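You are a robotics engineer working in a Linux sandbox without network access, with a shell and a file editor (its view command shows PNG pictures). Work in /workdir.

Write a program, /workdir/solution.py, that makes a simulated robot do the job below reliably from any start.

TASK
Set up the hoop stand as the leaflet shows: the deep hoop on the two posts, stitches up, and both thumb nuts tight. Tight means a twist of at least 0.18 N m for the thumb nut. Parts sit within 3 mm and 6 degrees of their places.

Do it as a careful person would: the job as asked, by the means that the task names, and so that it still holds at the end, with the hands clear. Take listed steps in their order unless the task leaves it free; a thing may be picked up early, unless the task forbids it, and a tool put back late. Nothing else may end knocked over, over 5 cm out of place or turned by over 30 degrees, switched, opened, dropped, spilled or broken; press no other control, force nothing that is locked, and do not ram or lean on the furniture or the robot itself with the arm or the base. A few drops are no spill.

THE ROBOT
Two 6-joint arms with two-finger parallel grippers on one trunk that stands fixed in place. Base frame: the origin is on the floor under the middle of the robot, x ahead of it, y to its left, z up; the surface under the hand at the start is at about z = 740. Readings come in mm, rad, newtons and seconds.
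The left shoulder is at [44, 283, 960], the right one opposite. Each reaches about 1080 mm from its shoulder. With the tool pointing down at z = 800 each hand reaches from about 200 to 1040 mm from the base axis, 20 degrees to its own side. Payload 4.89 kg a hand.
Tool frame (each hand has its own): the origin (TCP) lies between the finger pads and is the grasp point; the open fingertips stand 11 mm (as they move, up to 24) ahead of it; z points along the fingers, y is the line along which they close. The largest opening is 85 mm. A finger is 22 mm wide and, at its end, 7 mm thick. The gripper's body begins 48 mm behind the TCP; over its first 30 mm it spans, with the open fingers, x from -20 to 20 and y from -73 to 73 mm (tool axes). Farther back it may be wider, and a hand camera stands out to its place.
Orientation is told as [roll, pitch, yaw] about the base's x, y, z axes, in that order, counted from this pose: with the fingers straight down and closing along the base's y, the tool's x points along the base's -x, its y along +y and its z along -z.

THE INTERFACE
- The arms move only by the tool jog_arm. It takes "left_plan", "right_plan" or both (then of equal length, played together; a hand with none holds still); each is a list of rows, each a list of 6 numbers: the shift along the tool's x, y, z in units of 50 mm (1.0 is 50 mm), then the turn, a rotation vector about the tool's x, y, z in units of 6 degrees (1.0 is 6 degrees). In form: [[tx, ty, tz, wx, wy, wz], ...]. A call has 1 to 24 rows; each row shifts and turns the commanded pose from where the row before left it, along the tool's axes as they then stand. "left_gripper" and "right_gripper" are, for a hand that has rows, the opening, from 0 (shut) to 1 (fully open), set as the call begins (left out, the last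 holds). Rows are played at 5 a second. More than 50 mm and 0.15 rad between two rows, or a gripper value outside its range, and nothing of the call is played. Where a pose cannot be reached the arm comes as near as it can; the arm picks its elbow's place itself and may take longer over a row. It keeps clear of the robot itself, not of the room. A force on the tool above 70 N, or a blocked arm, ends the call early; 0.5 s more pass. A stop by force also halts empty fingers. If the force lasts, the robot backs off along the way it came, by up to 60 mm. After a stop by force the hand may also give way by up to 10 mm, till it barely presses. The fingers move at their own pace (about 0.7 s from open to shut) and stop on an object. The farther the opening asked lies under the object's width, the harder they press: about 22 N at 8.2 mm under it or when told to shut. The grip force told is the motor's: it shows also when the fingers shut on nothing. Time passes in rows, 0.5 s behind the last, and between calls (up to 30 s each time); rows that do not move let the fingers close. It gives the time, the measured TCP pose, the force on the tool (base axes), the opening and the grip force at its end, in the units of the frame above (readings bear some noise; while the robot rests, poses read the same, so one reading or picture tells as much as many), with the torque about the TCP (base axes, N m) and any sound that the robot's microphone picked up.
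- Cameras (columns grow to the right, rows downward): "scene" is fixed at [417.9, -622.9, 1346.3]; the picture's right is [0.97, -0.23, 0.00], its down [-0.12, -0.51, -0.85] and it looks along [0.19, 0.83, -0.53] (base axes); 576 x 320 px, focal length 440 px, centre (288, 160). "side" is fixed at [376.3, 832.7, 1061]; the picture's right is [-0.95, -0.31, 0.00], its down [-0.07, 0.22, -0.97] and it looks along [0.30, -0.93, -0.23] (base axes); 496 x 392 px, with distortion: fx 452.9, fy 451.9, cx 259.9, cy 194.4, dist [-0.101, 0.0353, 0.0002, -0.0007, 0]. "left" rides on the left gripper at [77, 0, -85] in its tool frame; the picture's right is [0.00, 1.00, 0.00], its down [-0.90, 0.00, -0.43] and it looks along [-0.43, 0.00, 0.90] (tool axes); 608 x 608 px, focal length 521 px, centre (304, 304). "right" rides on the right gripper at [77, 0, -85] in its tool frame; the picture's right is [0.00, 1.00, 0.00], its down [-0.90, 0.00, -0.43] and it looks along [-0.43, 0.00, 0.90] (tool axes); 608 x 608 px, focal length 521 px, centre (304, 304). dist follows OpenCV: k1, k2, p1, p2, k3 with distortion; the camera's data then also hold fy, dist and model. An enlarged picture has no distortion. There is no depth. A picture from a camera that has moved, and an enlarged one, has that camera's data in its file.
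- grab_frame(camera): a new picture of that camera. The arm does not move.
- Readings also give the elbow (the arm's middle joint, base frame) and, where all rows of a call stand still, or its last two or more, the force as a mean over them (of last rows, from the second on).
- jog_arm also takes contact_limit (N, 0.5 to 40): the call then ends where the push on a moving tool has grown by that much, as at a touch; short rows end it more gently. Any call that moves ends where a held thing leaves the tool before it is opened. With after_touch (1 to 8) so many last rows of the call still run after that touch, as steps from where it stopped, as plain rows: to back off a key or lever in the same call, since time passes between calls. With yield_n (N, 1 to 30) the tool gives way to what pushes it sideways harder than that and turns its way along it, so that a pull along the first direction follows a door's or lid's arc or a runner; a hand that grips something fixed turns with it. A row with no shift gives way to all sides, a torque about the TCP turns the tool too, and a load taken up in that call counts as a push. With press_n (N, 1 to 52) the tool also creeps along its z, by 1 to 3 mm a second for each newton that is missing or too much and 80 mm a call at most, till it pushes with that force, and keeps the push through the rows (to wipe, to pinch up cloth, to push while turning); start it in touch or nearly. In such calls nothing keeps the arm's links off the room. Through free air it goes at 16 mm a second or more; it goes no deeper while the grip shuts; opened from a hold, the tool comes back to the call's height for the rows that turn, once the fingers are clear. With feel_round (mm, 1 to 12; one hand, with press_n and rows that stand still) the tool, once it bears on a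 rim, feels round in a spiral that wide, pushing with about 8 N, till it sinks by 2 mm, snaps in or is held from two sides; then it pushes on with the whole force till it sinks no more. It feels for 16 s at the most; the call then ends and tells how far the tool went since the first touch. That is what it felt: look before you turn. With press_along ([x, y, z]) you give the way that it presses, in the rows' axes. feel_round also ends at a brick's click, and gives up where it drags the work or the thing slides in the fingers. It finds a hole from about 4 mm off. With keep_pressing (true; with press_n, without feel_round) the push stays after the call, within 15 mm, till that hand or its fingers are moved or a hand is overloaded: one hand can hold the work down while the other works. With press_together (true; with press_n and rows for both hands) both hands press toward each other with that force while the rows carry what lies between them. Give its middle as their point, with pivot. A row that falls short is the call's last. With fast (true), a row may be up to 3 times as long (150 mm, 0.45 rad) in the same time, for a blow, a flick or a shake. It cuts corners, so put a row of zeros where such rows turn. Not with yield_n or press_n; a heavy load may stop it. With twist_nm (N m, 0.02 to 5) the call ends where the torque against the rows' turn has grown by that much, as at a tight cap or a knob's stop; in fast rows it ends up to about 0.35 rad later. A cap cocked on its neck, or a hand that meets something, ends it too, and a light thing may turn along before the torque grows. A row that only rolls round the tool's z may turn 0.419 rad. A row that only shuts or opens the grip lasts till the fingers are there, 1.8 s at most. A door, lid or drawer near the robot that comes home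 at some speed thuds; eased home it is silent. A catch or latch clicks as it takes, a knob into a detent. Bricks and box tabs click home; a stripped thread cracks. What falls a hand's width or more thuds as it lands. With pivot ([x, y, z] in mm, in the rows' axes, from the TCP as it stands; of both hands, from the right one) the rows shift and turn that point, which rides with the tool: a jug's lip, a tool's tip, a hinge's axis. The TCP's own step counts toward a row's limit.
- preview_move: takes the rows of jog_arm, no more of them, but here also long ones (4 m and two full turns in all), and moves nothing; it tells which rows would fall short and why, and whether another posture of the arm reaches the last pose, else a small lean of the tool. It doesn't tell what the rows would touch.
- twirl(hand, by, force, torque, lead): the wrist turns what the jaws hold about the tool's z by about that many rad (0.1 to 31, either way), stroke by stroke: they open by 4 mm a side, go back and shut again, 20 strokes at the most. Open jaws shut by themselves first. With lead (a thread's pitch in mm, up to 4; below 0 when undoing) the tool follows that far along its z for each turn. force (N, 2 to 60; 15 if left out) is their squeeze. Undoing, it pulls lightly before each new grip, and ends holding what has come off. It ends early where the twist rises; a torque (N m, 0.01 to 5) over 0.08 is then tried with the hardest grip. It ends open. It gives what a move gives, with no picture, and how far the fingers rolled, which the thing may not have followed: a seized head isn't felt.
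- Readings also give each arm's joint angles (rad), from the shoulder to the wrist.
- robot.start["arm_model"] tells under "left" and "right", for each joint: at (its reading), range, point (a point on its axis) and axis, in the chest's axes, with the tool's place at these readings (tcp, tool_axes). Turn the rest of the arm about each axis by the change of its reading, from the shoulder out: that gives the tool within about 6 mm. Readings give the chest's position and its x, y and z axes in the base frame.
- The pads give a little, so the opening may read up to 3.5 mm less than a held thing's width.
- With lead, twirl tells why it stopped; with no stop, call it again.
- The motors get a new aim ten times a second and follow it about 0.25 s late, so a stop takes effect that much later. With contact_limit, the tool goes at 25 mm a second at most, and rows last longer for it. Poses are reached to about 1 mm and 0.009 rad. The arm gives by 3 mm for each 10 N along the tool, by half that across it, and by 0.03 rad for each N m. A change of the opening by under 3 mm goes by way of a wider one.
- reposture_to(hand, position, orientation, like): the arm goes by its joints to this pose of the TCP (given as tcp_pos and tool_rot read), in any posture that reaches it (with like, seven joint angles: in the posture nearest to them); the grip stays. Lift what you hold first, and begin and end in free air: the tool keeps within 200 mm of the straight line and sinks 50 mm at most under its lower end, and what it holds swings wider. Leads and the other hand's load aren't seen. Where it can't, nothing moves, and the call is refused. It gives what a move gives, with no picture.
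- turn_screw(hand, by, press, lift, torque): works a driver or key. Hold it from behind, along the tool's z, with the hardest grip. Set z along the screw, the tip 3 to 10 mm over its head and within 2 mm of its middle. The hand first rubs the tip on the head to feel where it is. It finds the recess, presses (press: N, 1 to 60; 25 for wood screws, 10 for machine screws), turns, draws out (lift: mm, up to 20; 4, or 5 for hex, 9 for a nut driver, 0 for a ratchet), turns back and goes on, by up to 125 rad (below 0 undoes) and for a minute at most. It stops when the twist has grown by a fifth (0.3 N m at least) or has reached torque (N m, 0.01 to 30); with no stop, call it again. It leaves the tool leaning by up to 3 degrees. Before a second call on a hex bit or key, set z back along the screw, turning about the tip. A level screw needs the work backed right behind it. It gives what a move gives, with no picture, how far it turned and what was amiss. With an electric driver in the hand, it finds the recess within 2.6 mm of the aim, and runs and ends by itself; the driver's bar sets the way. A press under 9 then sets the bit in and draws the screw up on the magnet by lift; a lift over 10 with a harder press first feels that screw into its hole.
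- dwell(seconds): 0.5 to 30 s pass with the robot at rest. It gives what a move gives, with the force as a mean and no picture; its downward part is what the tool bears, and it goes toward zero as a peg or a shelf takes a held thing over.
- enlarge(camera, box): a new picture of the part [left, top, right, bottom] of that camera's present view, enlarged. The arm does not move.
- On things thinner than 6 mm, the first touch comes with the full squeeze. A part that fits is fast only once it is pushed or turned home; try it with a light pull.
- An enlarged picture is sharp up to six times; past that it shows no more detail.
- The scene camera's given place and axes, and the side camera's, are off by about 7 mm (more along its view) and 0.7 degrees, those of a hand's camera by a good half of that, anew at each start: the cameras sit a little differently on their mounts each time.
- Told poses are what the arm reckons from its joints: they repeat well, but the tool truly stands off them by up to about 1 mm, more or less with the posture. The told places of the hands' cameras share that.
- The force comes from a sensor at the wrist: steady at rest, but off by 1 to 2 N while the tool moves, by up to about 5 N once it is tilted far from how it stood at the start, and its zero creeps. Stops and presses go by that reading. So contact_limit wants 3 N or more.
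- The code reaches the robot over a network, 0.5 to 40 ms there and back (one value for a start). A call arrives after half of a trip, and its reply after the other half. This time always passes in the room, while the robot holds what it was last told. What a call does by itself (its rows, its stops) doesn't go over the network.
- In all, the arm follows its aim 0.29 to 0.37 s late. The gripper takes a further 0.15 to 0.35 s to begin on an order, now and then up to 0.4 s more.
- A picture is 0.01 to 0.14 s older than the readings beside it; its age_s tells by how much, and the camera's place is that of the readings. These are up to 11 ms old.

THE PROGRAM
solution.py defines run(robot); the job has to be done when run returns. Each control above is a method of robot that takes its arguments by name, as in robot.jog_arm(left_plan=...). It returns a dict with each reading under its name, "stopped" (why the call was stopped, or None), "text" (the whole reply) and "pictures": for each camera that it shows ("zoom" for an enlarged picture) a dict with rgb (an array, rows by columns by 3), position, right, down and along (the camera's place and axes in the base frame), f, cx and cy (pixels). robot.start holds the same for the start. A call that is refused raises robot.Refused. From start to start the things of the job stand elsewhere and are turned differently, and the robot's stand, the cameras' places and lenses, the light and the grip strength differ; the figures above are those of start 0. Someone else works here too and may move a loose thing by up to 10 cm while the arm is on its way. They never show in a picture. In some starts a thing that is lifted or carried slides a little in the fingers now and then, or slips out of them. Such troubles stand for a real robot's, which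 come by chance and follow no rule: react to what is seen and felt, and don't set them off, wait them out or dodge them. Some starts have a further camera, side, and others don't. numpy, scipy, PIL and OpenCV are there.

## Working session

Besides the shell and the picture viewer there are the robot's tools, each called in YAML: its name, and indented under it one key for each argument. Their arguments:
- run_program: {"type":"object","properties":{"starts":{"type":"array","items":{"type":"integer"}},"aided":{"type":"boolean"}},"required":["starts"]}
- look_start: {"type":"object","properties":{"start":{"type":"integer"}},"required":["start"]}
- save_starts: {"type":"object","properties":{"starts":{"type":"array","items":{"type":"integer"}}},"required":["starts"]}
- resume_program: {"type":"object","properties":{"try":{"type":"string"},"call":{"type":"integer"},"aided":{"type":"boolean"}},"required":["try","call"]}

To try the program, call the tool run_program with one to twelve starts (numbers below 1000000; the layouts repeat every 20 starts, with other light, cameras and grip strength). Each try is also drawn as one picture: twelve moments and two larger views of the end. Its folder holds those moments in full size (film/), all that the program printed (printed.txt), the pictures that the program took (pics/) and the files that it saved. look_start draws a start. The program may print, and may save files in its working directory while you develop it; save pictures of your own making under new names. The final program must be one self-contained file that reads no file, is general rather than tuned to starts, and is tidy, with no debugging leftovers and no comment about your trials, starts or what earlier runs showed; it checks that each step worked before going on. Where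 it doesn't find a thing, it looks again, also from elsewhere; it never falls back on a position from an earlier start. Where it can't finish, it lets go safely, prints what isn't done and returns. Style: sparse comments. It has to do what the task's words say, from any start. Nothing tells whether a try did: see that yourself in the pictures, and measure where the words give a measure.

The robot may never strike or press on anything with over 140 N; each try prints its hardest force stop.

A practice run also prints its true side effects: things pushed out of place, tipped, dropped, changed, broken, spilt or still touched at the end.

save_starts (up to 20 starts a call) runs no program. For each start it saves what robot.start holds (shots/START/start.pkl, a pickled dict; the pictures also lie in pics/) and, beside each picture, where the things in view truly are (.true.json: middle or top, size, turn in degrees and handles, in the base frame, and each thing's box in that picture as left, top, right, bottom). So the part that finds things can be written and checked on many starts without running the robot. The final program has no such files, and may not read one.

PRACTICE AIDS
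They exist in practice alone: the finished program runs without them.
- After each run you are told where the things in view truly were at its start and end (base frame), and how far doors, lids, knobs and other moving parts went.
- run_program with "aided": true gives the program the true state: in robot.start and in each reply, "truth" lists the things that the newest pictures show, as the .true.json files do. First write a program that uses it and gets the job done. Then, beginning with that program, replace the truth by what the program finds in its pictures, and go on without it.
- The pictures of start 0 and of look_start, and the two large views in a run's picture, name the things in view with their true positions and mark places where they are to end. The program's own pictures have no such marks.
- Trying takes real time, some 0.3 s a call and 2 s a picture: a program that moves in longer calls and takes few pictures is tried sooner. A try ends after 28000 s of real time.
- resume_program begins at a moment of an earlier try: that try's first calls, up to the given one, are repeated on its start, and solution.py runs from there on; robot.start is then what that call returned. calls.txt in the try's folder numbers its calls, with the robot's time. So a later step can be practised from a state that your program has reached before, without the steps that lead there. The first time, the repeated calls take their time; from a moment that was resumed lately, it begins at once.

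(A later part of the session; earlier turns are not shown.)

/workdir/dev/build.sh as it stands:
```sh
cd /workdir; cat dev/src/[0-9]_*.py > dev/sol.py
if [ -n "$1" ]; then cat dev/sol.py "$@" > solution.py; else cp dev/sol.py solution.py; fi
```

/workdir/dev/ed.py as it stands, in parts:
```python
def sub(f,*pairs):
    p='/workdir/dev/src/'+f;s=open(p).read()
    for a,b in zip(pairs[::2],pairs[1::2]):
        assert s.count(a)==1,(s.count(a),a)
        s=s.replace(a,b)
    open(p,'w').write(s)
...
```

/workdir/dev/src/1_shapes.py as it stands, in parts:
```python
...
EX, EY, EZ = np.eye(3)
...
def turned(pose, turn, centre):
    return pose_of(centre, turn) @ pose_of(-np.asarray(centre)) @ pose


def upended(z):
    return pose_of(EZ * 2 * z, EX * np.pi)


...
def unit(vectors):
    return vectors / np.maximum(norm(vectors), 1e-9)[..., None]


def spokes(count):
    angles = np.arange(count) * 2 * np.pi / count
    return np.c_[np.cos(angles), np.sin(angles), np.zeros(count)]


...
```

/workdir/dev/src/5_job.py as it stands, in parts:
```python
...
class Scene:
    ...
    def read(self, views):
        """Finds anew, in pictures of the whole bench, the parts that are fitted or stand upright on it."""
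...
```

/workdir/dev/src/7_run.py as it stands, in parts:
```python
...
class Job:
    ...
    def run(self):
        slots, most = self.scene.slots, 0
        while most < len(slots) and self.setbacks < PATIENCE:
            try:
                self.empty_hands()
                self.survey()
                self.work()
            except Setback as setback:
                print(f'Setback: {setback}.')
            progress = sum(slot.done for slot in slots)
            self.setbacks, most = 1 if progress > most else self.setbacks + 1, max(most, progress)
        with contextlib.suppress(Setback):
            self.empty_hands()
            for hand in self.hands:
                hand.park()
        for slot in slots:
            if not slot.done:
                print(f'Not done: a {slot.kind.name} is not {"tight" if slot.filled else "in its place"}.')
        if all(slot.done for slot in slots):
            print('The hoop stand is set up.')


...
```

```bash
cd /workdir; awk 'length>120 {print FILENAME": "FNR": "$0}' dev/src/*.py; python3 -m pyflakes dev/sol.py 2>&1 | head; cat dev/ed.py; cat dev/src/4_hands.py
```

```text
dev/src/1_shapes.py: 247:         lines += [(points, tangents) for points, tangents, facing in self.marks if unit(eye - points[0]) @ facing > 0.25]
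dev/src/5_job.py: 67:             guises=[turned(end, turn, EZ * 9) for end in (np.eye(4), upended(9)) for turn in (0 * EZ, *0.4 * spokes(4))],
python3.13: No module named pyflakes
def sub(f,*pairs):
    p='/workdir/dev/src/'+f;s=open(p).read()
    for a,b in zip(pairs[::2],pairs[1::2]):
        assert s.count(a)==1,(s.count(a),a)
        s=s.replace(a,b)
    open(p,'w').write(s)
def between(f,a,b,new):
    p='/workdir/dev/src/'+f;s=open(p).read()
    assert s.count(a)==1,(s.count(a),a)
    i=s.index(a);j=s.index(b,i+1) if b else len(s)
    open(p,'w').write(s[:i]+new+s[j:])


# ---------------------------------------------------------------- the hands

class Rig:
    """The robot, its newest readings, and the height at which an empty hand passes over all parts."""

    def __init__(self, robot):
        self.robot, self.readings = robot, robot.start
        self.headroom = CLEAR

    def ask(self, control, **arguments):
        try:
            return getattr(self.robot, control)(**arguments)
        except self.robot.Refused as refusal:
            raise Setback(f'{control} was refused: {refusal}') from None

    def act(self, control, **arguments):
        self.readings = self.ask(control, **arguments)
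        return self.readings['stopped']


class Hand:
    CAMERA = np.array([76.7, 0, -84.8])
    GAZE = np.array([-0.43, 0, 0.903])

    def __init__(self, rig, side):
        self.rig, self.side = rig, side
        self.sign = 1 if side == 'left' else -1
        self.shoulder = np.add(rig.readings['chest position'], rig.readings['arm_model'][side]['point'][0])
        self.aim = self.pose
        self.mount, self.balance = np.zeros(6), Balance()
        self.hold = self.source = None

    def reading(self, name):
        return np.array(self.rig.readings[f'{self.side}_{name}'], float)

    @property
    def pose(self):
        return tool_pose(self.reading('tcp_pos'), *self.reading('tool_rot')[::-1])

    @property
    def width(self):
        return float(self.reading('gripper_width'))

    @property
    def load(self):
        """The held part in the base frame; hold is the same in the tool's."""
        return self.hold and self.hold.at(self.pose @ self.hold.pose)

    def wrist(self, pose):
        """Where the three wrist joints are, from the tool back to the forearm."""
        last = pose[:3, 3] - 242 * pose[:3, 2]
        offset = last - self.shoulder
        ahead = flat(0, 0, 0, bearing(offset) + self.sign * np.arcsin(134 / max(norm(offset[:2]), 135)))[:3, 0]
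        across = np.cross(EZ, ahead)
        middle = last - 100 * unit(np.cross(pose[:3, 2], across))
        return np.array([last, middle, middle + self.sign * 134 * across])

    def posture(self, pose):
        """The bearing of the arm's plane, and how far its two long links stretch (817 at most)."""
        offset = self.wrist(pose)[2] - self.shoulder
        return bearing(offset), norm(offset)

    def heading(self, place):
        return self.posture(tool_pose(place, 0))[0]

    def roll(self, pose):
        """How far the wrist is turned from the middle of its range."""
        return wrap(bearing(-pose[:3, 0]) - self.posture(pose)[0])

    def reaches(self, *poses):
        return all(250 < self.posture(pose)[1] < 805 and abs(self.roll(pose)) < 2.8 for pose in poses)

    def drawn_in(self, pose):
        """The pose, moved toward the shoulder if the arm does not stretch that far."""
        while self.posture(pose)[1] > 809:
            pose = shifted(pose, unit((self.shoulder - pose[:3, 3]) * (1, 1, 0)))
        return pose

    def coordinates(self, pose):
        """Place, yaw, pitch and roll, with the yaw counted so that the wrist never passes its stop."""
        roll, pitch, yaw = Rotation.from_matrix(pose[:3, :3] * (-1, 1, -1)).as_euler('xyz')
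        azimuth = self.posture(pose)[0]
        return np.r_[pose[:3, 3], azimuth + wrap(yaw - azimuth), pitch, roll]

    def follow(self, poses, opening=None, **options):
        """Plays the poses as rows, as far as the arm reaches them; returns why it was stopped, or None."""
        if any(lean(pose) > 1.2 or self.wrist(pose)[:, 2].min() < BENCH + 95 for pose in poses):
            raise Setback(f'the {self.side} arm would come too near the bench')
        if opening is not None:
            options[f'{self.side}_gripper'] = opening / OPEN
        for first in range(0, len(poses), 24):
            path = [self.aim, *poses[first:first + 24]]
            steps = [inverse(a) @ b for a, b in zip(path, path[1:])]
            rows = [np.r_[step[:3, 3] / 50, turn_between(np.eye(4), step) / np.radians(6)].tolist() for step in steps]
            stopped = self.rig.act('jog_arm', **{f'{self.side}_plan': rows}, **options)
            halted = stopped or 'out of reach' in self.rig.readings['text']
            self.aim = self.pose if halted or 'press_n' in options else path[-1]
            if halted:
                return stopped
        return None

    def line(self, start, end, stride, eased=True):
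        start, end = self.coordinates(start), self.coordinates(end)
        length = max(norm((end - start)[:3]), 340 * np.abs((end - start)[3:]).sum())
        shares = np.linspace(0, 1, int(length * (np.pi / 2 if eased else 1) / stride) + 2)[1:]
        shares = (1 - np.cos(np.pi * shares)) / 2 if eased else shares
        return [self.drawn_in(tool_pose(c[:3], *c[3:])) for c in start + np.outer(shares, end - start)]

    def move(self, goal, opening=None, stride=48.0):
        stopped = self.follow(self.line(self.aim, goal, stride), opening)
        if stopped:
            raise Setback(f'the {self.side} hand was {stopped}')
        if norm(self.pose[:3, 3] - self.aim[:3, 3]) > 2.5 or norm(turn_between(self.pose, self.aim)) > 0.02:
            self.aim = self.pose
            self.follow(self.line(self.aim, goal, stride))

    def feel(self, goal, stride=5.0):
        """Moves slowly toward the goal; tells whether something was touched on the way."""
        return bool(self.follow(self.line(self.aim, goal, stride, False), contact_limit=4.0))

    def settle(self, goal, point):
        """Goes to the goal, making up for the joints' play as it shows at the given point."""
        self.move(goal, stride=20.0)
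        local = apply(inverse(goal), point)
        for _ in range(4):
            error = point - apply(self.pose, local)
            if norm(error[:2]) < 0.25:
                break
            self.follow([shifted(self.aim, 0.8 * error * (1, 1, 0))])

    def rise(self, height):
        if self.aim[2, 3] < height - 1:
            self.move(backed_off(self.aim, height), stride=20.0)

    def travel(self, goal, opening=OPEN):
        """Goes to the goal, or to as near above it as lets the empty hand pass over all parts."""
        self.rise(self.rig.headroom)
        self.move(backed_off(goal, self.rig.headroom), opening)

    def grip(self, opening):
        self.follow([self.aim] * 3, opening)

    def release(self):
        self.hold = None
        self.grip(max(self.width, 26) + 14)

    def park(self):
        home = tool_pose((330, self.sign * 620, 1050), 0)
        if norm(self.aim[:3, 3] - home[:3, 3]) > 20:
            self.travel(home)

    def look(self):
        picture = self.rig.ask('grab_frame', camera=self.side)['pictures'][self.side]
        return View(picture, self.mount, self.balance, Part(gripper(self.width), self.pose))

    def watch_load(self, view, others):
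        """Measures how the load sits in the fingers, in which it may have slid or pivoted."""
        tool, load = self.pose, self.load
        pads = tool @ pose_of(EZ * 15)
        offsets = grid(ticks(9, 0.6), [0], ticks(12, 0.6)) @ tool[:3, :3].T
        turns = np.outer(ticks(0.25, 1.2 / norm(load.hull() - pads[:3, 3]).max()), tool[:3, 1])
        slid = slide(load, [view], offsets, turns, others, pads[:3, 3])
        slid = refine(slid, [view], (2, 0.2, 2, 0.002, 0.03, 0.001), others, pads)
        kept = refine(load, [view], (0.5, 0.3, 0.5, 0.002, 0.005, 0.001), others, pads)
        load = likelier(kept, slid, view, others)
        if credence(load, [view], others) < PLAUSIBLE:
            raise Setback(f'the {load.shape.name} does not sit in the fingers as it should')
        self.hold = load.at(inverse(tool) @ load.pose)

    def peer(self, point, distance, yaw, pitch, aside=0.0):
        """Looks at the point from that far, leaning toward the shoulder if the arm needs it."""
        for pitch in np.arange(pitch, pitch - 0.9, -0.03):
            pose = tool_pose(point, yaw, pitch) @ pose_of(aside * EY - self.CAMERA - distance * self.GAZE)
            if self.posture(pose)[1] < 805:
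                break
        self.travel(pose)
        return self.look()

    def circle_round(self, point, distance):
        """Pictures of the point from five sides."""
        stances = ((80, -0.8, 0.1, 60), (0, -0.8, 0, -30), (0, 0, -0.2, 0), (0, 0.8, 0, 30), (80, 0.8, 0.1, -60))
        return [self.peer(point, distance + farther, self.heading(point) + yaw, pitch, aside)
                for farther, yaw, pitch, aside in stances]
```

```bash
cd /workdir; sed -n 238,252p dev/src/1_shapes.py; cat dev/src/5_job.py
```

```text
        return np.min([solid.distance(points) for solid in self.solids], 0)

    def hides(self, eye, points, grow=-0.4):
        return np.any([solid.hides(eye, points, grow) for solid in self.solids], 0)

    def edges(self, eye, focal):
        """Visible edge samples: points, tangents, and which of them lie on marks."""
        lines = [line for solid in self.solids if solid.colour for line in solid.edges(eye, focal)]
        first_mark = sum(len(points) for points, _ in lines)
        lines += [(points, tangents) for points, tangents, facing in self.marks if unit(eye - points[0]) @ facing > 0.25]
        points, tangents = (np.vstack(column) for column in zip(*lines))
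        seen = ~self.hides(eye, points)
        return points[seen], tangents[seen], (np.arange(len(points)) >= first_mark)[seen]




# ---------------------------------------------------------------- the parts

@dataclasses.dataclass(eq=False)
class Kind:
    """How a kind of part is found and handled.

    Grasps are the tool poses, in the part's frame, in which it is fitted; spare ones serve to shift it.
    Symmetry counts its equal turns about z. It first meets its counterpart when it is lead above where
    it ends up. Core points look like wood or brass from any side, and much the same in each of the
    guises; bulk is the least size of its cloud of points. Rests are its poses on the bench.
    """

    look: Look
    whole: Shape
    width: float
    opening: float
    symmetry: int
    lead: float
    bulk: int
    grasps: list
    spare: list
    core: np.ndarray
    guises: list
    rests: list

    def __post_init__(self):
        self.name, self.shape, self.turns = self.whole.name, self.look.shape, spins(self.symmetry)


def spins(count, period=2 * np.pi):
    return [flat(0, 0, 0, period * k / count) for k in range(count)]


def propped(pose, angle=STEEP):
    """The hoop's pose, raised by that angle about the end of one tab."""
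    return pose @ turned(np.eye(4), EY * angle, EX * 101)


def pinch(point, pitch, beyond, aside=0.0):
    """The grasp at that pitch whose fingertips reach so far beyond the point."""
    return tool_pose(point, 0, pitch) @ pose_of((aside, 0, beyond - fingertip(24)))


POSTS = Kind(POST_LOOK, LOOSE_POST, width=24.0, opening=46.0, symmetry=4, lead=TENON, bulk=120,
             grasps=[pinch(EZ * POST_BODY, 0, 33)] + [pinch(EZ * z, -0.8, 3) for z in (45, 70, 22)],
             spare=[pinch(EZ * z, pitch, beyond) for z in (36, 68, 12)
                    for pitch, beyond in ((-np.pi / 2, 9), (np.pi / 2, 9), (0.8, 3))],
             core=np.vstack([grid([-10, 10], [-10, 10], np.arange(2, 84, 13.5)), grid([-8, 8], [-8, 8], [-19, -9])]),
             guises=[end @ spin for end in (np.eye(4), upended(32)) for spin in spins(4, np.pi / 2)],
             rests=[spin @ pose_of((-36, 0, 12), EY * np.pi / 2) for spin in spins(6)])
TAB_GRASPS = [pinch((x, 0, 7.5), pitch, beyond) for x, pitch, beyond in ((-83, 0, 5), (-87, -0.5, 0), (-87, 0.5, 0))]
UNDERHAND = pinch((-80, 0, 7.5), -2.34, 0)
HOOPS = Kind(HOOP_LOOK, HOOP, width=24.0, opening=46.0, symmetry=2, lead=STUD_TIP - POST_BODY, bulk=200,
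             grasps=TAB_GRASPS, spare=[upended(7) @ grasp for grasp in TAB_GRASPS],
             core=np.vstack([spokes(32) * 64 + EZ * CLOTH, grid([-98, -76, 76, 98], [-9, 0, 9], [TAB])]),
             guises=[np.eye(4), upended(8), upended(15), upended(15) @ upended(8)],
             rests=spins(12) + [spin @ upended(8) for spin in spins(6, np.pi)])
NUTS = Kind(NUT_LOOK, NUT, width=27.5, opening=40.0, symmetry=24, lead=7.0, bulk=20,
            grasps=[pinch(EZ * 9, 0, 4.3)],
            spare=[pinch(EZ * 9, np.pi, 3)]
            + [pinch(EZ * z, side * pitch, beyond, side * aside) for side in (-1, 1) for z, pitch, beyond, aside
               in ((9, 0.25, 4.3, 3), (11, 0.45, 3, -1), (12, 0.68, 3, -1), (9, 0.9, 3.5, 5), (9, np.pi / 2, 8, 0),
                   (6.5, 2.2, 3, -5), (5, 2.64, 3, 0))],
            core=np.vstack([spokes(14) * 12.5 + EZ * z for z in (5, 13)]),
            guises=[turned(end, turn, EZ * 9) for end in (np.eye(4), upended(9)) for turn in (0 * EZ, *0.4 * spokes(4))],
            rests=[np.eye(4), upended(7)] + [spin @ pose_of((-9, 0, NUT_RADIUS), EY * np.pi / 2) for spin in spins(6)])


class Slot:
    """A part's place on the stand."""

    def __init__(self, kind, end, height):
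        self.kind, self.end, self.pose = kind, end, flat(end * SPAN, 0, height)
        self.tried = self.filled = self.tight = False

    @property
    def done(self):
        return self.filled and (self.tight or self.kind is not NUTS)


class Scene:
    """What is known of the parts: the loose ones by kind, the fitted ones by their slots on the base."""

    def __init__(self):
        self.middle = np.array([630.0, 60.0, BENCH])
        self.base = self.leaflet = self.front = self.backdrop = self.clutter = self.room = None
        self.fixtures, self.views, self.visited, self.doubted = [], [], [], []
        self.loose = {HOOPS: [], POSTS: [], NUTS: []}
        self.slots = [Slot(POSTS, -1, 0), Slot(POSTS, 1, 0), Slot(HOOPS, 0, POST_BODY),
                      Slot(NUTS, -1, POST_BODY + TAB), Slot(NUTS, 1, POST_BODY + TAB)]
        self.hoop_slot = self.slots[2]

    def fitted(self, slot):
        return Part(slot.kind.shape, self.base.pose @ slot.pose)

    def lost(self, kind):
        return sum(slot.kind is kind and not slot.filled for slot in self.slots) - len(self.loose[kind])

    def missing(self):
        return [kind for kind in self.loose if self.lost(kind)]

    def parts(self, *but, finished=False):
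        """All parts but those named (parts or slots); if finished, with the stand as it will be."""
        fitted = [self.fitted(slot) for slot in self.slots if (slot.filled or finished) and slot not in but]
        return [part for part in (self.base, *self.fixtures, *sum(self.loose.values(), fitted)) if part not in but]

    def obstacles(self, *but, finished=False):
        return np.vstack([part.hull() for part in (self.leaflet, *self.parts(*but, finished=finished))])

    def top(self):
        return max(part.hull()[:, 2].max() for part in self.parts())

    def brink(self, points):
        """How far the points lie within the strip along the bench's edge."""
        return np.maximum(self.front + 80 - points[..., 0], 0)

    def read(self, views):
        """Finds anew, in pictures of the whole bench, the parts that are fitted or stand upright on it."""
        fitted = [self.fitted(slot) for slot in self.slots if slot.filled]
        hints = [self.base] if self.base else []
        if self.hoop_slot.filled:
            hints += [Part(BASE, shifted(hoop.pose, -EZ * POST_BODY)) for hoop in search(MOUNTED_HOOP_LOOK, views)]
        base = next(iter(search(BASE_LOOK, views, fitted, hints) or hints[::-1]), None)
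        if not base:
            raise Setback('the base was not found')
        if self.base and abs(wrap(base.yaw - self.base.yaw)) > np.pi / 2:
            base = base.at(base.pose @ flat(0, 0, 0, np.pi))
        self.base, self.views, self.loose = base, views, {kind: [] for kind in self.loose}
        for slot in self.slots:
            slot.filled = slot.filled or slot.tried and self.holds(slot, views, 2)
        for kind in self.loose:
            for part in search(kind.look, views, self.parts()) if self.lost(kind) else ():
                if all(norm(part.place - place) > 3 for place in self.doubted):
                    self.admit(kind, part)

    def note_surroundings(self):
        """Notes what else is on the bench, while all parts are still loose."""
        if self.missing():
            raise Setback('not all parts were found')
        a, b = (post.place for post in self.loose[POSTS])
        self.fixtures = [Part(RACK, flat(*(a + b)[:2] / 2, BENCH, bearing(b - a)))]
        # The bench's edge runs a little before the rack, and the leaflet leans back from a line behind the parts.
        self.front = a[0] - 40
        foot = max(a[0] + 300, *(part.hull()[:, 0].max() + 12 for part in self.parts()))
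        self.leaflet = Part(LEAFLET, pose_of((foot, 0, BENCH), 0.6 * EY))
        share = np.maximum(bare_share(self.views, self.parts()), footprint(self.parts(), 20))
        self.backdrop = ndimage.binary_erosion(ndimage.binary_closing(share > 0.8, iterations=2), iterations=2)
        self.backdrop &= AREA[..., 0] < foot + 30
        taken = ndimage.binary_opening(share < 0.3, iterations=3) & (AREA[..., 0] > self.front) & (AREA[..., 0] < foot)
        self.clutter = np.vstack([AREA[::5, ::5][taken[::5, ::5]] + EZ * (BENCH + z) for z in (20, 40, 60)])

    def map_room(self, *lifted):
        """Charts how far the bench is bare around each cell, once those parts are lifted."""
        bare = (bare_share(self.views, self.parts()) > 0.4) | footprint(lifted, 20) & self.backdrop
        bare &= ~footprint(self.parts(*lifted), 1) & (AREA[..., 0] < self.leaflet.place[0])
        self.room = ndimage.distance_transform_edt(bare) * CELL

    def admit(self, kind, part):
        """Takes note of a part that was seen, unless it cannot be one of those that are lost."""
        for slot in self.slots:
            if slot.kind is kind and part.tilt < 0.06 and norm(part.place - self.fitted(slot).point(z=3)) < 7:
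                slot.tried = slot.filled = True
                return
        if self.lost(kind) and not any(part.overlaps(other) for other in self.parts(*self.fixtures)):
            self.loose[kind].append(part)

    def strays(self):
        """Clouds of points where wood or brass has turned up since the work began, the likeliest first."""
        axes = ticks(280, 5), ticks(440, 5), np.arange(4, 210, 6)
        points, size = grid(*axes) + self.middle, [len(axis) for axis in axes]
        in_front = apply(inverse(self.leaflet.pose), points)[:, 0] < np.where(points[:, 2] < BENCH + 25, 25, -15)
        surety = np.zeros(len(points))
        surety[in_front] = loose_matter(self.views, self.parts(), self.backdrop, points[in_front])
        labels, count = ndimage.label(ndimage.binary_dilation(surety.reshape(size) > 0, iterations=2))
        clouds, bulk = [], min(kind.bulk for kind in self.missing())
        for label in range(1, count + 1):
            within = (labels.ravel() == label) & (surety > 0)
            if within.sum() > bulk:
                visits = sum(norm(points[within].mean(0) - place) < 35 for place in self.visited)
                clouds.append((np.sort(surety[within])[-3 * bulk:].sum() / (1 + visits), points[within]))
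        return [cloud for _, cloud in sorted(clouds, key=lambda pair: -pair[0])]

    def identify(self, kind, cloud, views, random):
        """Tries whether the cloud is a fallen part of that kind, given close pictures of it."""
        others, fits = self.parts(), []
        for _ in range(3):
            pose = tumble(kind.core, cloud, views + self.views, others, random)
            for guise in kind.guises:
                part = slide(Part(kind.whole, pose @ guise), views, grid(*[ticks(3, 1)] * 3), others=others)
                part = refine(part, views, (3, 3, 3, 0.3, 0.3, 0.3), others)
                fits += [(0.0, part), (0.02, refine(levelled(part), views, (3, 3, 3, 0, 0, 0.3), others))]
        score, part = max(((bonus + evidence(part, views, others).mean(), part) for bonus, part in fits),
                          key=lambda fit: fit[0])
        if score > CREDIBLE + 0.06 and len(witnesses(part, views, others, PLAUSIBLE)) >= 2:
            gap = part.hull()[:, 2].min() - BENCH
            self.admit(kind, part.at(shifted(part.pose, -EZ * gap)) if abs(gap) < 1.8 else part)

    def holds(self, slot, views, count=1):
        """Whether so many pictures show the slot's part in place; a nut may be anywhere along its thread."""
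        part, others = self.fitted(slot), self.parts(slot)
        parts = [part.at(shifted(part.pose, EZ * z)) for z in ((0, 3.5, 7) if slot.kind is NUTS else (0,))]
        scores = [max(credence(on_bench(part, [view], 2, others), [view], others) for part in parts) for view in views]
        return sorted(scores)[-count] > CREDIBLE

    def track(self, view, others=()):
        """Measures the stand's place anew by the hoop, if that is on, or by the base, as far as they are in view."""
        slot, outlines = self.hoop_slot, []
        anchors = [(self.fitted(slot), slot.pose, slot)] if slot.filled else []
        for anchor, offset, itself in anchors + [(self.base, np.eye(4), self.base)]:
            rest = [*self.parts(itself), *others]
            unmoved = refine(anchor, [view], (2, 2, 0.5, 0, 0, 0.005), rest)
            anchor = likelier(unmoved, on_bench(anchor, [view], 5, rest), view, rest)
            outlines.append(support(anchor, view, rest)[0])
            if outlines[-1] > PLAUSIBLE:
                self.base = self.base.at(anchor.pose @ inverse(offset))
                return
        if np.isfinite(outlines).any():
            raise Setback('the stand is not where it was')

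    def seat(self, slot, view, others=()):
        """The pose that the slot's part is to have, going by this picture."""
        self.track(view, others)
        pose = self.fitted(slot).pose
        if slot.kind is NUTS:
            below = self.slots[slot.end > 0]
            post = self.fitted(below)
            seen = refine(post, [view], (0.5, 0.5, 0, 0, 0, 0.03), [*self.parts(below), *others])
            pose = shifted(pose, seen.place - post.place)
        return pose

    def measure_nut(self, slot, view):
        """The nut's seat, and how far above it the nut stands."""
        seated, others = Part(NUT, self.seat(slot, view)), self.parts(slot)
        nut = slide(seated, [view], grid(ticks(0.6, 0.3), ticks(0.6, 0.3), np.arange(-1, 9, 0.4)), others=others)
        nut = refine(nut, [view], (0.2, 0.2, 2, 0, 0, 0), others)
        if credence(nut, [view], others) < PLAUSIBLE:
            slot.filled = False
            raise Setback('the thumb nut is not on its stud')
        sight, offset = unit(view.eye - nut.place), nut.place - seated.place
        return seated.pose, offset[2] - sight[2] * (offset[:2] @ sight[:2]) / (sight[:2] @ sight[:2])

    def bare_rests(self, kind, near):
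        """Poses in which a part of that kind can be laid down, the handiest first."""
        spots, options = grid(ticks(200, 20), ticks(300, 20), [0]) + self.middle, []
        for rest in kind.rests:
            room = on_map(self.room, spots[:, None] + apply(rest, kind.core)).min(1)
            costs = np.where(room > 8, norm(spots - near) + 2 * self.brink(spots) - 4 * np.minimum(room, 55), np.inf)
            options += [(costs[k] - 1000 * rest[2, 2], shifted(rest, spots[k]))
                        for k in np.argsort(costs)[np.r_[:10, 10:170:8]] if costs[k] < np.inf]
        return [pose for _, pose in sorted(options, key=lambda option: option[0])]
```

```bash
cd /workdir; cat dev/src/6_work.py
```

```text
# ---------------------------------------------------------------- planning

Plan = collections.namedtuple('Plan', 'cost hand turn grasp', defaults=(np.inf, None, None, None))
TOUCHES = [pinch(EZ * 4, 0, 0)] + [pinch((x, 0, 4), pitch, 0, 10) for pitch in (0.35, 0.6, 0.85) for x in (0, 6)]


def turns_over(part, goal):
    return part.shape is HOOP and part.pose[2, 2] < 0 < goal[2, 2]


class Planner:
    def __init__(self, scene, hands):
        self.scene, self.hands = scene, hands
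        self.misses = []

    def effort(self, hand, opening, pose, obstacles):
        """What speaks against gripping at that pose among those points; infinite where it cannot be done."""
        missed = sum(norm((miss - pose)[:3, 3]) < 15 and norm(turn_between(miss, pose)) < 0.6 for miss in self.misses)
        if missed > 2 or lean(pose) > 1.0 or not hand.reaches(pose, backed_off(pose)):
            return np.inf
        wrist = hand.wrist(pose)
        if Part(gripper(min(opening, 26)), pose).hull()[:, 2].min() < BENCH + 0.5 or wrist[:, 2].min() < BENCH + 110:
            return np.inf
        # The clutter's shape is known only roughly, so just the gripper's body has to keep out of it.
        local, rough = apply(inverse(pose), obstacles), apply(inverse(pose), self.scene.clutter)
        near = np.vstack([local[local[:, 2] < 40], rough[rough[:, 2] < -40]])
        gap = gripper(opening, 150).distance(near[norm(near[:, :2]) < 115]).min(initial=12)
        if gap < 2 or norm(np.vstack([obstacles, self.scene.clutter]) - wrist[:, None]).min() < 75:
            return np.inf
        return (20 * lean(pose) + 0.3 * hand.roll(pose) ** 2 + hand.posture(pose)[1] / 200
                + 0.04 * (12 - gap) ** 2 + 6 * missed)

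    def best_turn(self, hand, kind, goal, grasp, obstacles):
        """The cost of the easiest of the equal ways to put a part at the goal, and that way's turn."""
        costs = []
        for turn in kind.turns:
            pose = goal @ turn @ grasp
            if kind is NUTS and goal[2, 3] > BENCH + POST_BODY and hand.roll(pose) < -0.9:
                costs.append(np.inf)  # The wrist needs room to start the thread.
            else:
                outlook = norm((apply(pose, hand.CAMERA) - self.scene.base.place)[:2])
                costs.append(self.effort(hand, kind.opening, pose, obstacles) + outlook / 80)
        return min(costs), kind.turns[np.argmin(costs)]

    def carry(self, kind, part, goal, grasps, obstacles):
        """The easiest way to take the part to the goal."""
        best, others = Plan(), self.scene.parts(part)
        for hand, grasp in itertools.product(self.hands, grasps):
            putting = None
            for turn in kind.turns:
                pose = part.pose @ turn @ grasp
                cost = self.effort(hand, kind.opening, pose, obstacles)
                if cost < best.cost:
                    putting = putting or self.best_turn(hand, kind, goal, grasp, obstacles)[0]
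                    if putting == np.inf:
                        break
                    eye = apply(backed_off(pose), hand.CAMERA)
                    hidden = np.any([other.hides(eye, apply(part.pose, kind.core)) for other in others], 0).mean()
                    tips = apply(pose, grid([-10, 10], [-30, 30], [20]))
                    cost += putting + 6 * hidden + 3 * ramp(on_map(self.scene.room, tips), 8, 0).mean()
                    cost += norm(tips.mean(0) - part.middle) / 20
                    best = min(best, Plan(cost, hand, turn, grasp), key=lambda plan: plan.cost)
        return best

    def fit(self, slot, part, *ignored):
        kind = slot.kind
        obstacles = self.scene.obstacles(slot, part, *ignored, finished=kind is NUTS)
        return self.carry(kind, part, self.scene.fitted(slot).pose, kind.grasps, obstacles)

    def lay(self, kind, part, goal, grasps, obstacles):
        """Like carry, but a hoop that has to be turned over is first stood on one tab."""
        if turns_over(part, goal):
            goal, grasps = propped(goal), [UNDERHAND]
        return self.carry(kind, part, goal, grasps, obstacles)

    def detour(self, slot, part):
        """A way to lay the part down so that it is nearer to being fit for its slot: the plan and the goal."""
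        kind, obstacles = slot.kind, self.scene.obstacles(part)
        usable = [grasp for grasp in kind.grasps + kind.spare
                  if any(self.effort(hand, kind.opening, part.pose @ turn @ grasp, obstacles) < np.inf
                         for hand in self.hands for turn in kind.turns)]
        for goal in self.scene.bare_rests(kind, part.middle):
            plan = self.lay(kind, part, goal, usable, obstacles)
            if plan.hand and self.leads_on(slot, part, Part(kind.whole, goal), obstacles):
                return plan, goal
        return Plan(), None

    def leads_on(self, slot, part, laid, obstacles):
        """Whether the part, laid like that, can be fitted, if need be after turning it upright on the spot."""
        kind = slot.kind
        if kind is POSTS or laid.tilt < 1:
            return bool(self.fit(slot, laid, part).hand)
        goals = [flat(*laid.middle[:2], BENCH) @ rest for rest in kind.rests if rest[2, 2] > laid.pose[2, 2] + 0.5]
        return any(self.lay(kind, laid, goal, kind.grasps + kind.spare, obstacles).hand
                   and (goal[2, 2] > 0.5 or self.leads_on(slot, part, laid.at(goal), obstacles)) for goal in goals)

    def drag(self, kind, part):
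        """A way to slide a wedged part into the open under shut fingertips: the hand, its pose and the shift."""
        scene, hull = self.scene, part.hull()
        walls = scene.parts(part, *scene.loose[NUTS])

        def gap(offset):
            return min(wall.distance(hull + offset).min() for wall in walls)

        def room(offset):
            return np.minimum(on_map(scene.room, hull + offset), 40).mean()

        offsets = [offset for offset in np.kron([[30], [60], [90]], spokes(36)) if room(offset) > 3
                   and all(gap(share * offset) > min(gap(0), 0) - 2 for share in (0.25, 0.5, 0.75, 1))]
        top = np.r_[part.middle[:2], hull[norm((hull - part.middle)[:, :2]) < 6, 2].max()]
        poses = [shifted(spin @ touch, top) for spin in spins(24) for touch in TOUCHES]
        obstacles = scene.obstacles(part)
        options = [(self.effort(hand, 0, pose, obstacles), hand, pose) for hand in self.hands for pose in poses]
        cost, hand, pose = min(options, key=lambda option: option[0])
        if cost == np.inf or not offsets:
            raise Setback(f'there is no way to get at the {kind.name}')
        return hand, pose, max(offsets, key=lambda offset: room(offset) - norm(offset) / 10)

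    def route(self, hand, end):
        """The poses by way of which the load gets to the end: clear of everything, and away from the bench's edge."""
        obstacles = np.vstack([self.scene.obstacles(), self.scene.clutter])

        def free(pose):
            local = apply(inverse(pose), obstacles[norm(obstacles - pose[:3, 3]) < 210])
            gaps = [body.distance(local).min(initial=99) for body in (hand.hold, gripper(28))]
            return min(*gaps, apply(pose, hand.hold.hull())[:, 2].min() - BENCH) > 12

        ways = []
        for back, aside, climb, above in itertools.product((40, 65, 90, 130), (0 * EZ, *60 * spokes(6)),
                                                           (0, 30, 60, 100, 150), (0, 30, 60, 110)):
            first = hand.aim @ pose_of(-EZ * back)
            poses = [first, shifted(first, aside + EZ * climb), shifted(end, EZ * above)]
            outward = sum(self.scene.brink(apply(pose, hand.hold.middle)) for pose in poses)
            ways.append((1.1 * back + climb + above + norm(aside) / 2 + 2 * outward, poses))
        for _, poses in sorted(ways, key=lambda way: way[0]):
            if all(free(pose) for a, b in zip(poses, poses[1:]) for pose in hand.line(a, b, 14.0, False)):
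                return [*poses, end]
        return [backed_off(hand.aim, self.scene.top() + 110), shifted(end, EZ * 110), end]
```

```bash
cd /workdir/dev; cat > e_fin1.py <<'EOF'
from ed import *
sub('1_shapes.py',
"""        lines += [(points, tangents) for points, tangents, facing in self.marks if unit(eye - points[0]) @ facing > 0.25]
""",
"""        lines += [(points, tangents) for points, tangents, side in self.marks if unit(eye - points[0]) @ side > 0.25]
""")
sub('5_job.py',
"""            guises=[turned(end, turn, EZ * 9) for end in (np.eye(4), upended(9)) for turn in (0 * EZ, *0.4 * spokes(4))],
""",
"""            guises=[turned(end, tip, EZ * 9) for end in (np.eye(4), upended(9)) for tip in (0 * EZ, *0.4 * spokes(4))],
""")
sub('7_run.py',
"""            except Setback as setback:
""",
"""            except (Setback, ValueError) as setback:  # A fit to a picture that shows nothing can fail numerically.
""")
EOF
python3 e_fin1.py; cd ..; cat dev/x_drop.py; cat dev/x_quick.py; cat dev/x_wedge.py; cat dev/dbg.py | head -60; sh dev/build.sh dev/dbg.py dev/dbg2.py; python3 -c "import ast;ast.parse(open('solution.py').read())"
```

```text
_follow = Hand.follow
_take = Job.take
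_DROP = dict(rows=None, rng=None, count={})
_RATE = dict(post=0.3, hoop=0.6)
def _take2(self, kind, part, plan):
    _take(self, kind, part, plan)
    if _DROP['rng'] is None: _DROP['rng'] = np.random.default_rng(int(abs(plan.hand.mount[0]) * 1e6))
    r = _DROP['rng']; n = _DROP['count'].get(kind.name, 0)
    _DROP['rows'] = int(r.integers(4, 30)) if r.random() < _RATE.get(kind.name, 0.6) and n < 1 + (kind is NUTS) else None
    _DROP['kind'] = kind.name
Job.take = _take2
def _follow2(self, poses, opening=None, **options):
    k = _DROP['rows']
    if not self.hold or k is None or options or opening is not None: return _follow(self, poses, opening, **options)
    if k >= len(poses):
        _DROP['rows'] -= len(poses); return _follow(self, poses, opening, **options)
    _DROP['rows'] = None; _DROP['count'][_DROP['kind']] = _DROP['count'].get(_DROP['kind'], 0) + 1
    if k and _follow(self, poses[:k]): raise Setback('real stop before a drop')
    _follow(self, poses[k:k + 4], self.width + 5)
    note('!! DROP', _DROP['kind'], self.pose[:3, 3]); self.hold = None
    raise Setback('made to drop it')
Hand.follow = _follow2

def _quick(self, slot): slot.tight = True
Job.tighten = _quick
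PATIENCE = 8

_workw = Job.work
def _workw2(self):
    if not getattr(self, 'wedged', 0):
        self.wedged = 1; sc = self.scene
        rng = np.random.default_rng(int(abs(self.hands[0].mount[0]) * 1e6))
        nut = sc.loose[NUTS][0]
        for _ in range(90):
            goal = sc.base.pose @ flat(rng.uniform(-95, 95), rng.choice([-1, 1]) * rng.uniform(59.5, 64), -30)
            goal[2, 3] = BENCH; plan = Plan()
            if (sc.base.pose[0, 1] * apply(inverse(sc.base.pose), goal[:3, 3])[1]) > 25: continue
            if min(p.distance(Part(NUT, goal).hull()).min() for p in sc.parts(nut, sc.base)) < 3: continue
            plan = self.planner.carry(NUTS, nut, goal, NUTS.grasps, sc.obstacles(nut))
            if plan.hand: break
        if not plan.hand: return _workw(self)
        note('!! WEDGE', goal[:3, 3], apply(inverse(sc.base.pose), goal[:3, 3]))
        self.take(NUTS, nut, plan)
        goal = goal @ self.easiest_turn(plan.hand, NUTS, goal)
        self.hover(plan.hand, goal); self.set_down(plan.hand, goal)
        sc.hoop_slot.tried = True
        raise Setback('wedged on purpose')
    _workw(self)
Job.work = _workw2
_shiftw = Job.shift
def _shiftw2(self, slot, part):
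    if slot.kind is NUTS and self.scene.hoop_slot.filled and not getattr(self, 'dragged', 0):
        self.dragged = 1; self.scene.map_room(part); self.drag(NUTS, part); raise Setback('dragged on purpose')
    _shiftw(self, slot, part)
Job.shift = _shiftw2


# ======== DEBUG (development builds only)
import pickle as _pk, time as _tm
_LOG = []
_TRUTH = {}
def note(*a):
    with open('log.txt', 'a') as f:
        with np.printoptions(suppress=True, precision=2, linewidth=200):
            print(*a, file=f)
_ask = Rig.ask
_N = [0]
def _ask2(self, control, **k):
    try:
        r = _ask(self, control, **k)
    except Setback as e:
        note('REFUSED', control, e); raise
    _N[0] += 1
    self.last = r
    if 'clock' in r and 'left_tcp_pos' in r:
        h = k.get('hand') or ('left' if 'left_plan' in k else 'right')
        note('  #%d' % _N[0], control, h[0], len(k.get(h + '_plan', [])), {a: (round(b, 2) if isinstance(b, float) else b) for a, b in k.items() if 'plan' not in a and a != 'hand'},
             't', r['clock'], r[h + '_tcp_pos'], r[h + '_tool_rot'], 'F', r[h + '_contact_force'], 'T', r[h + '_torque'], 'w', r[h + '_gripper_width'], r[h + '_gripper_force'],
             'STOP ' + r['stopped'] if r['stopped'] else '', {a: b for a, b in r.items() if a not in _K and a not in self.robot.start and 'joints allow' not in a} or '')
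    return r
_K = {'stopped', 'text', 'pictures', 'truth'}
Rig.ask = _ask2
_vinit = View.__init__
_RIG = []
_rinit = Rig.__init__
def _rinit2(self, robot):
    _rinit(self, robot); _RIG.append(self)
Rig.__init__ = _rinit2
def _vinit2(self, picture, mount, cast, fingers):
    _vinit(self, picture, mount, cast, fingers)
    self.index = len(_LOG); _LOG.append(1)
    last = _RIG[0].last
    side = [s for s in ('left', 'right') if norm(np.array(_RIG[0].readings[s + '_tcp_pos']) - fingers.place) < 1][0]
    pic = dict(picture); pic['rgb'] = cv2.imencode('.jpg', self.rgb[..., ::-1], [cv2.IMWRITE_JPEG_QUALITY, 98, cv2.IMWRITE_JPEG_SAMPLING_FACTOR, cv2.IMWRITE_JPEG_SAMPLING_FACTOR_444])[1]
    with open('views.pkl', 'ab') as f:
        _pk.dump(dict(pic=pic, mount=np.array(mount), pose=fingers.pose, side=side, width=_RIG[0].readings[side + '_gripper_width'], truth=last.get('truth'), call=_N[0]), f)
    note('  view', self.index, side)
    t = last.get('truth') or []
    for x in t['things'] if isinstance(t, dict) else t:
        if x['name'] in ('square post', 'thumb nut', 'deep embroidery hoop', 'hoop stand base'): _TRUTH[x['name'], tuple(x['centre'])] = x['yaw'], x['tilt']
View.__init__ = _vinit2
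```

```bash
cd /workdir; sh dev/build.sh dev/dbg.py dev/dbg2.py dev/x_quick.py dev/x_drop.py
```

```text
(no output)
```

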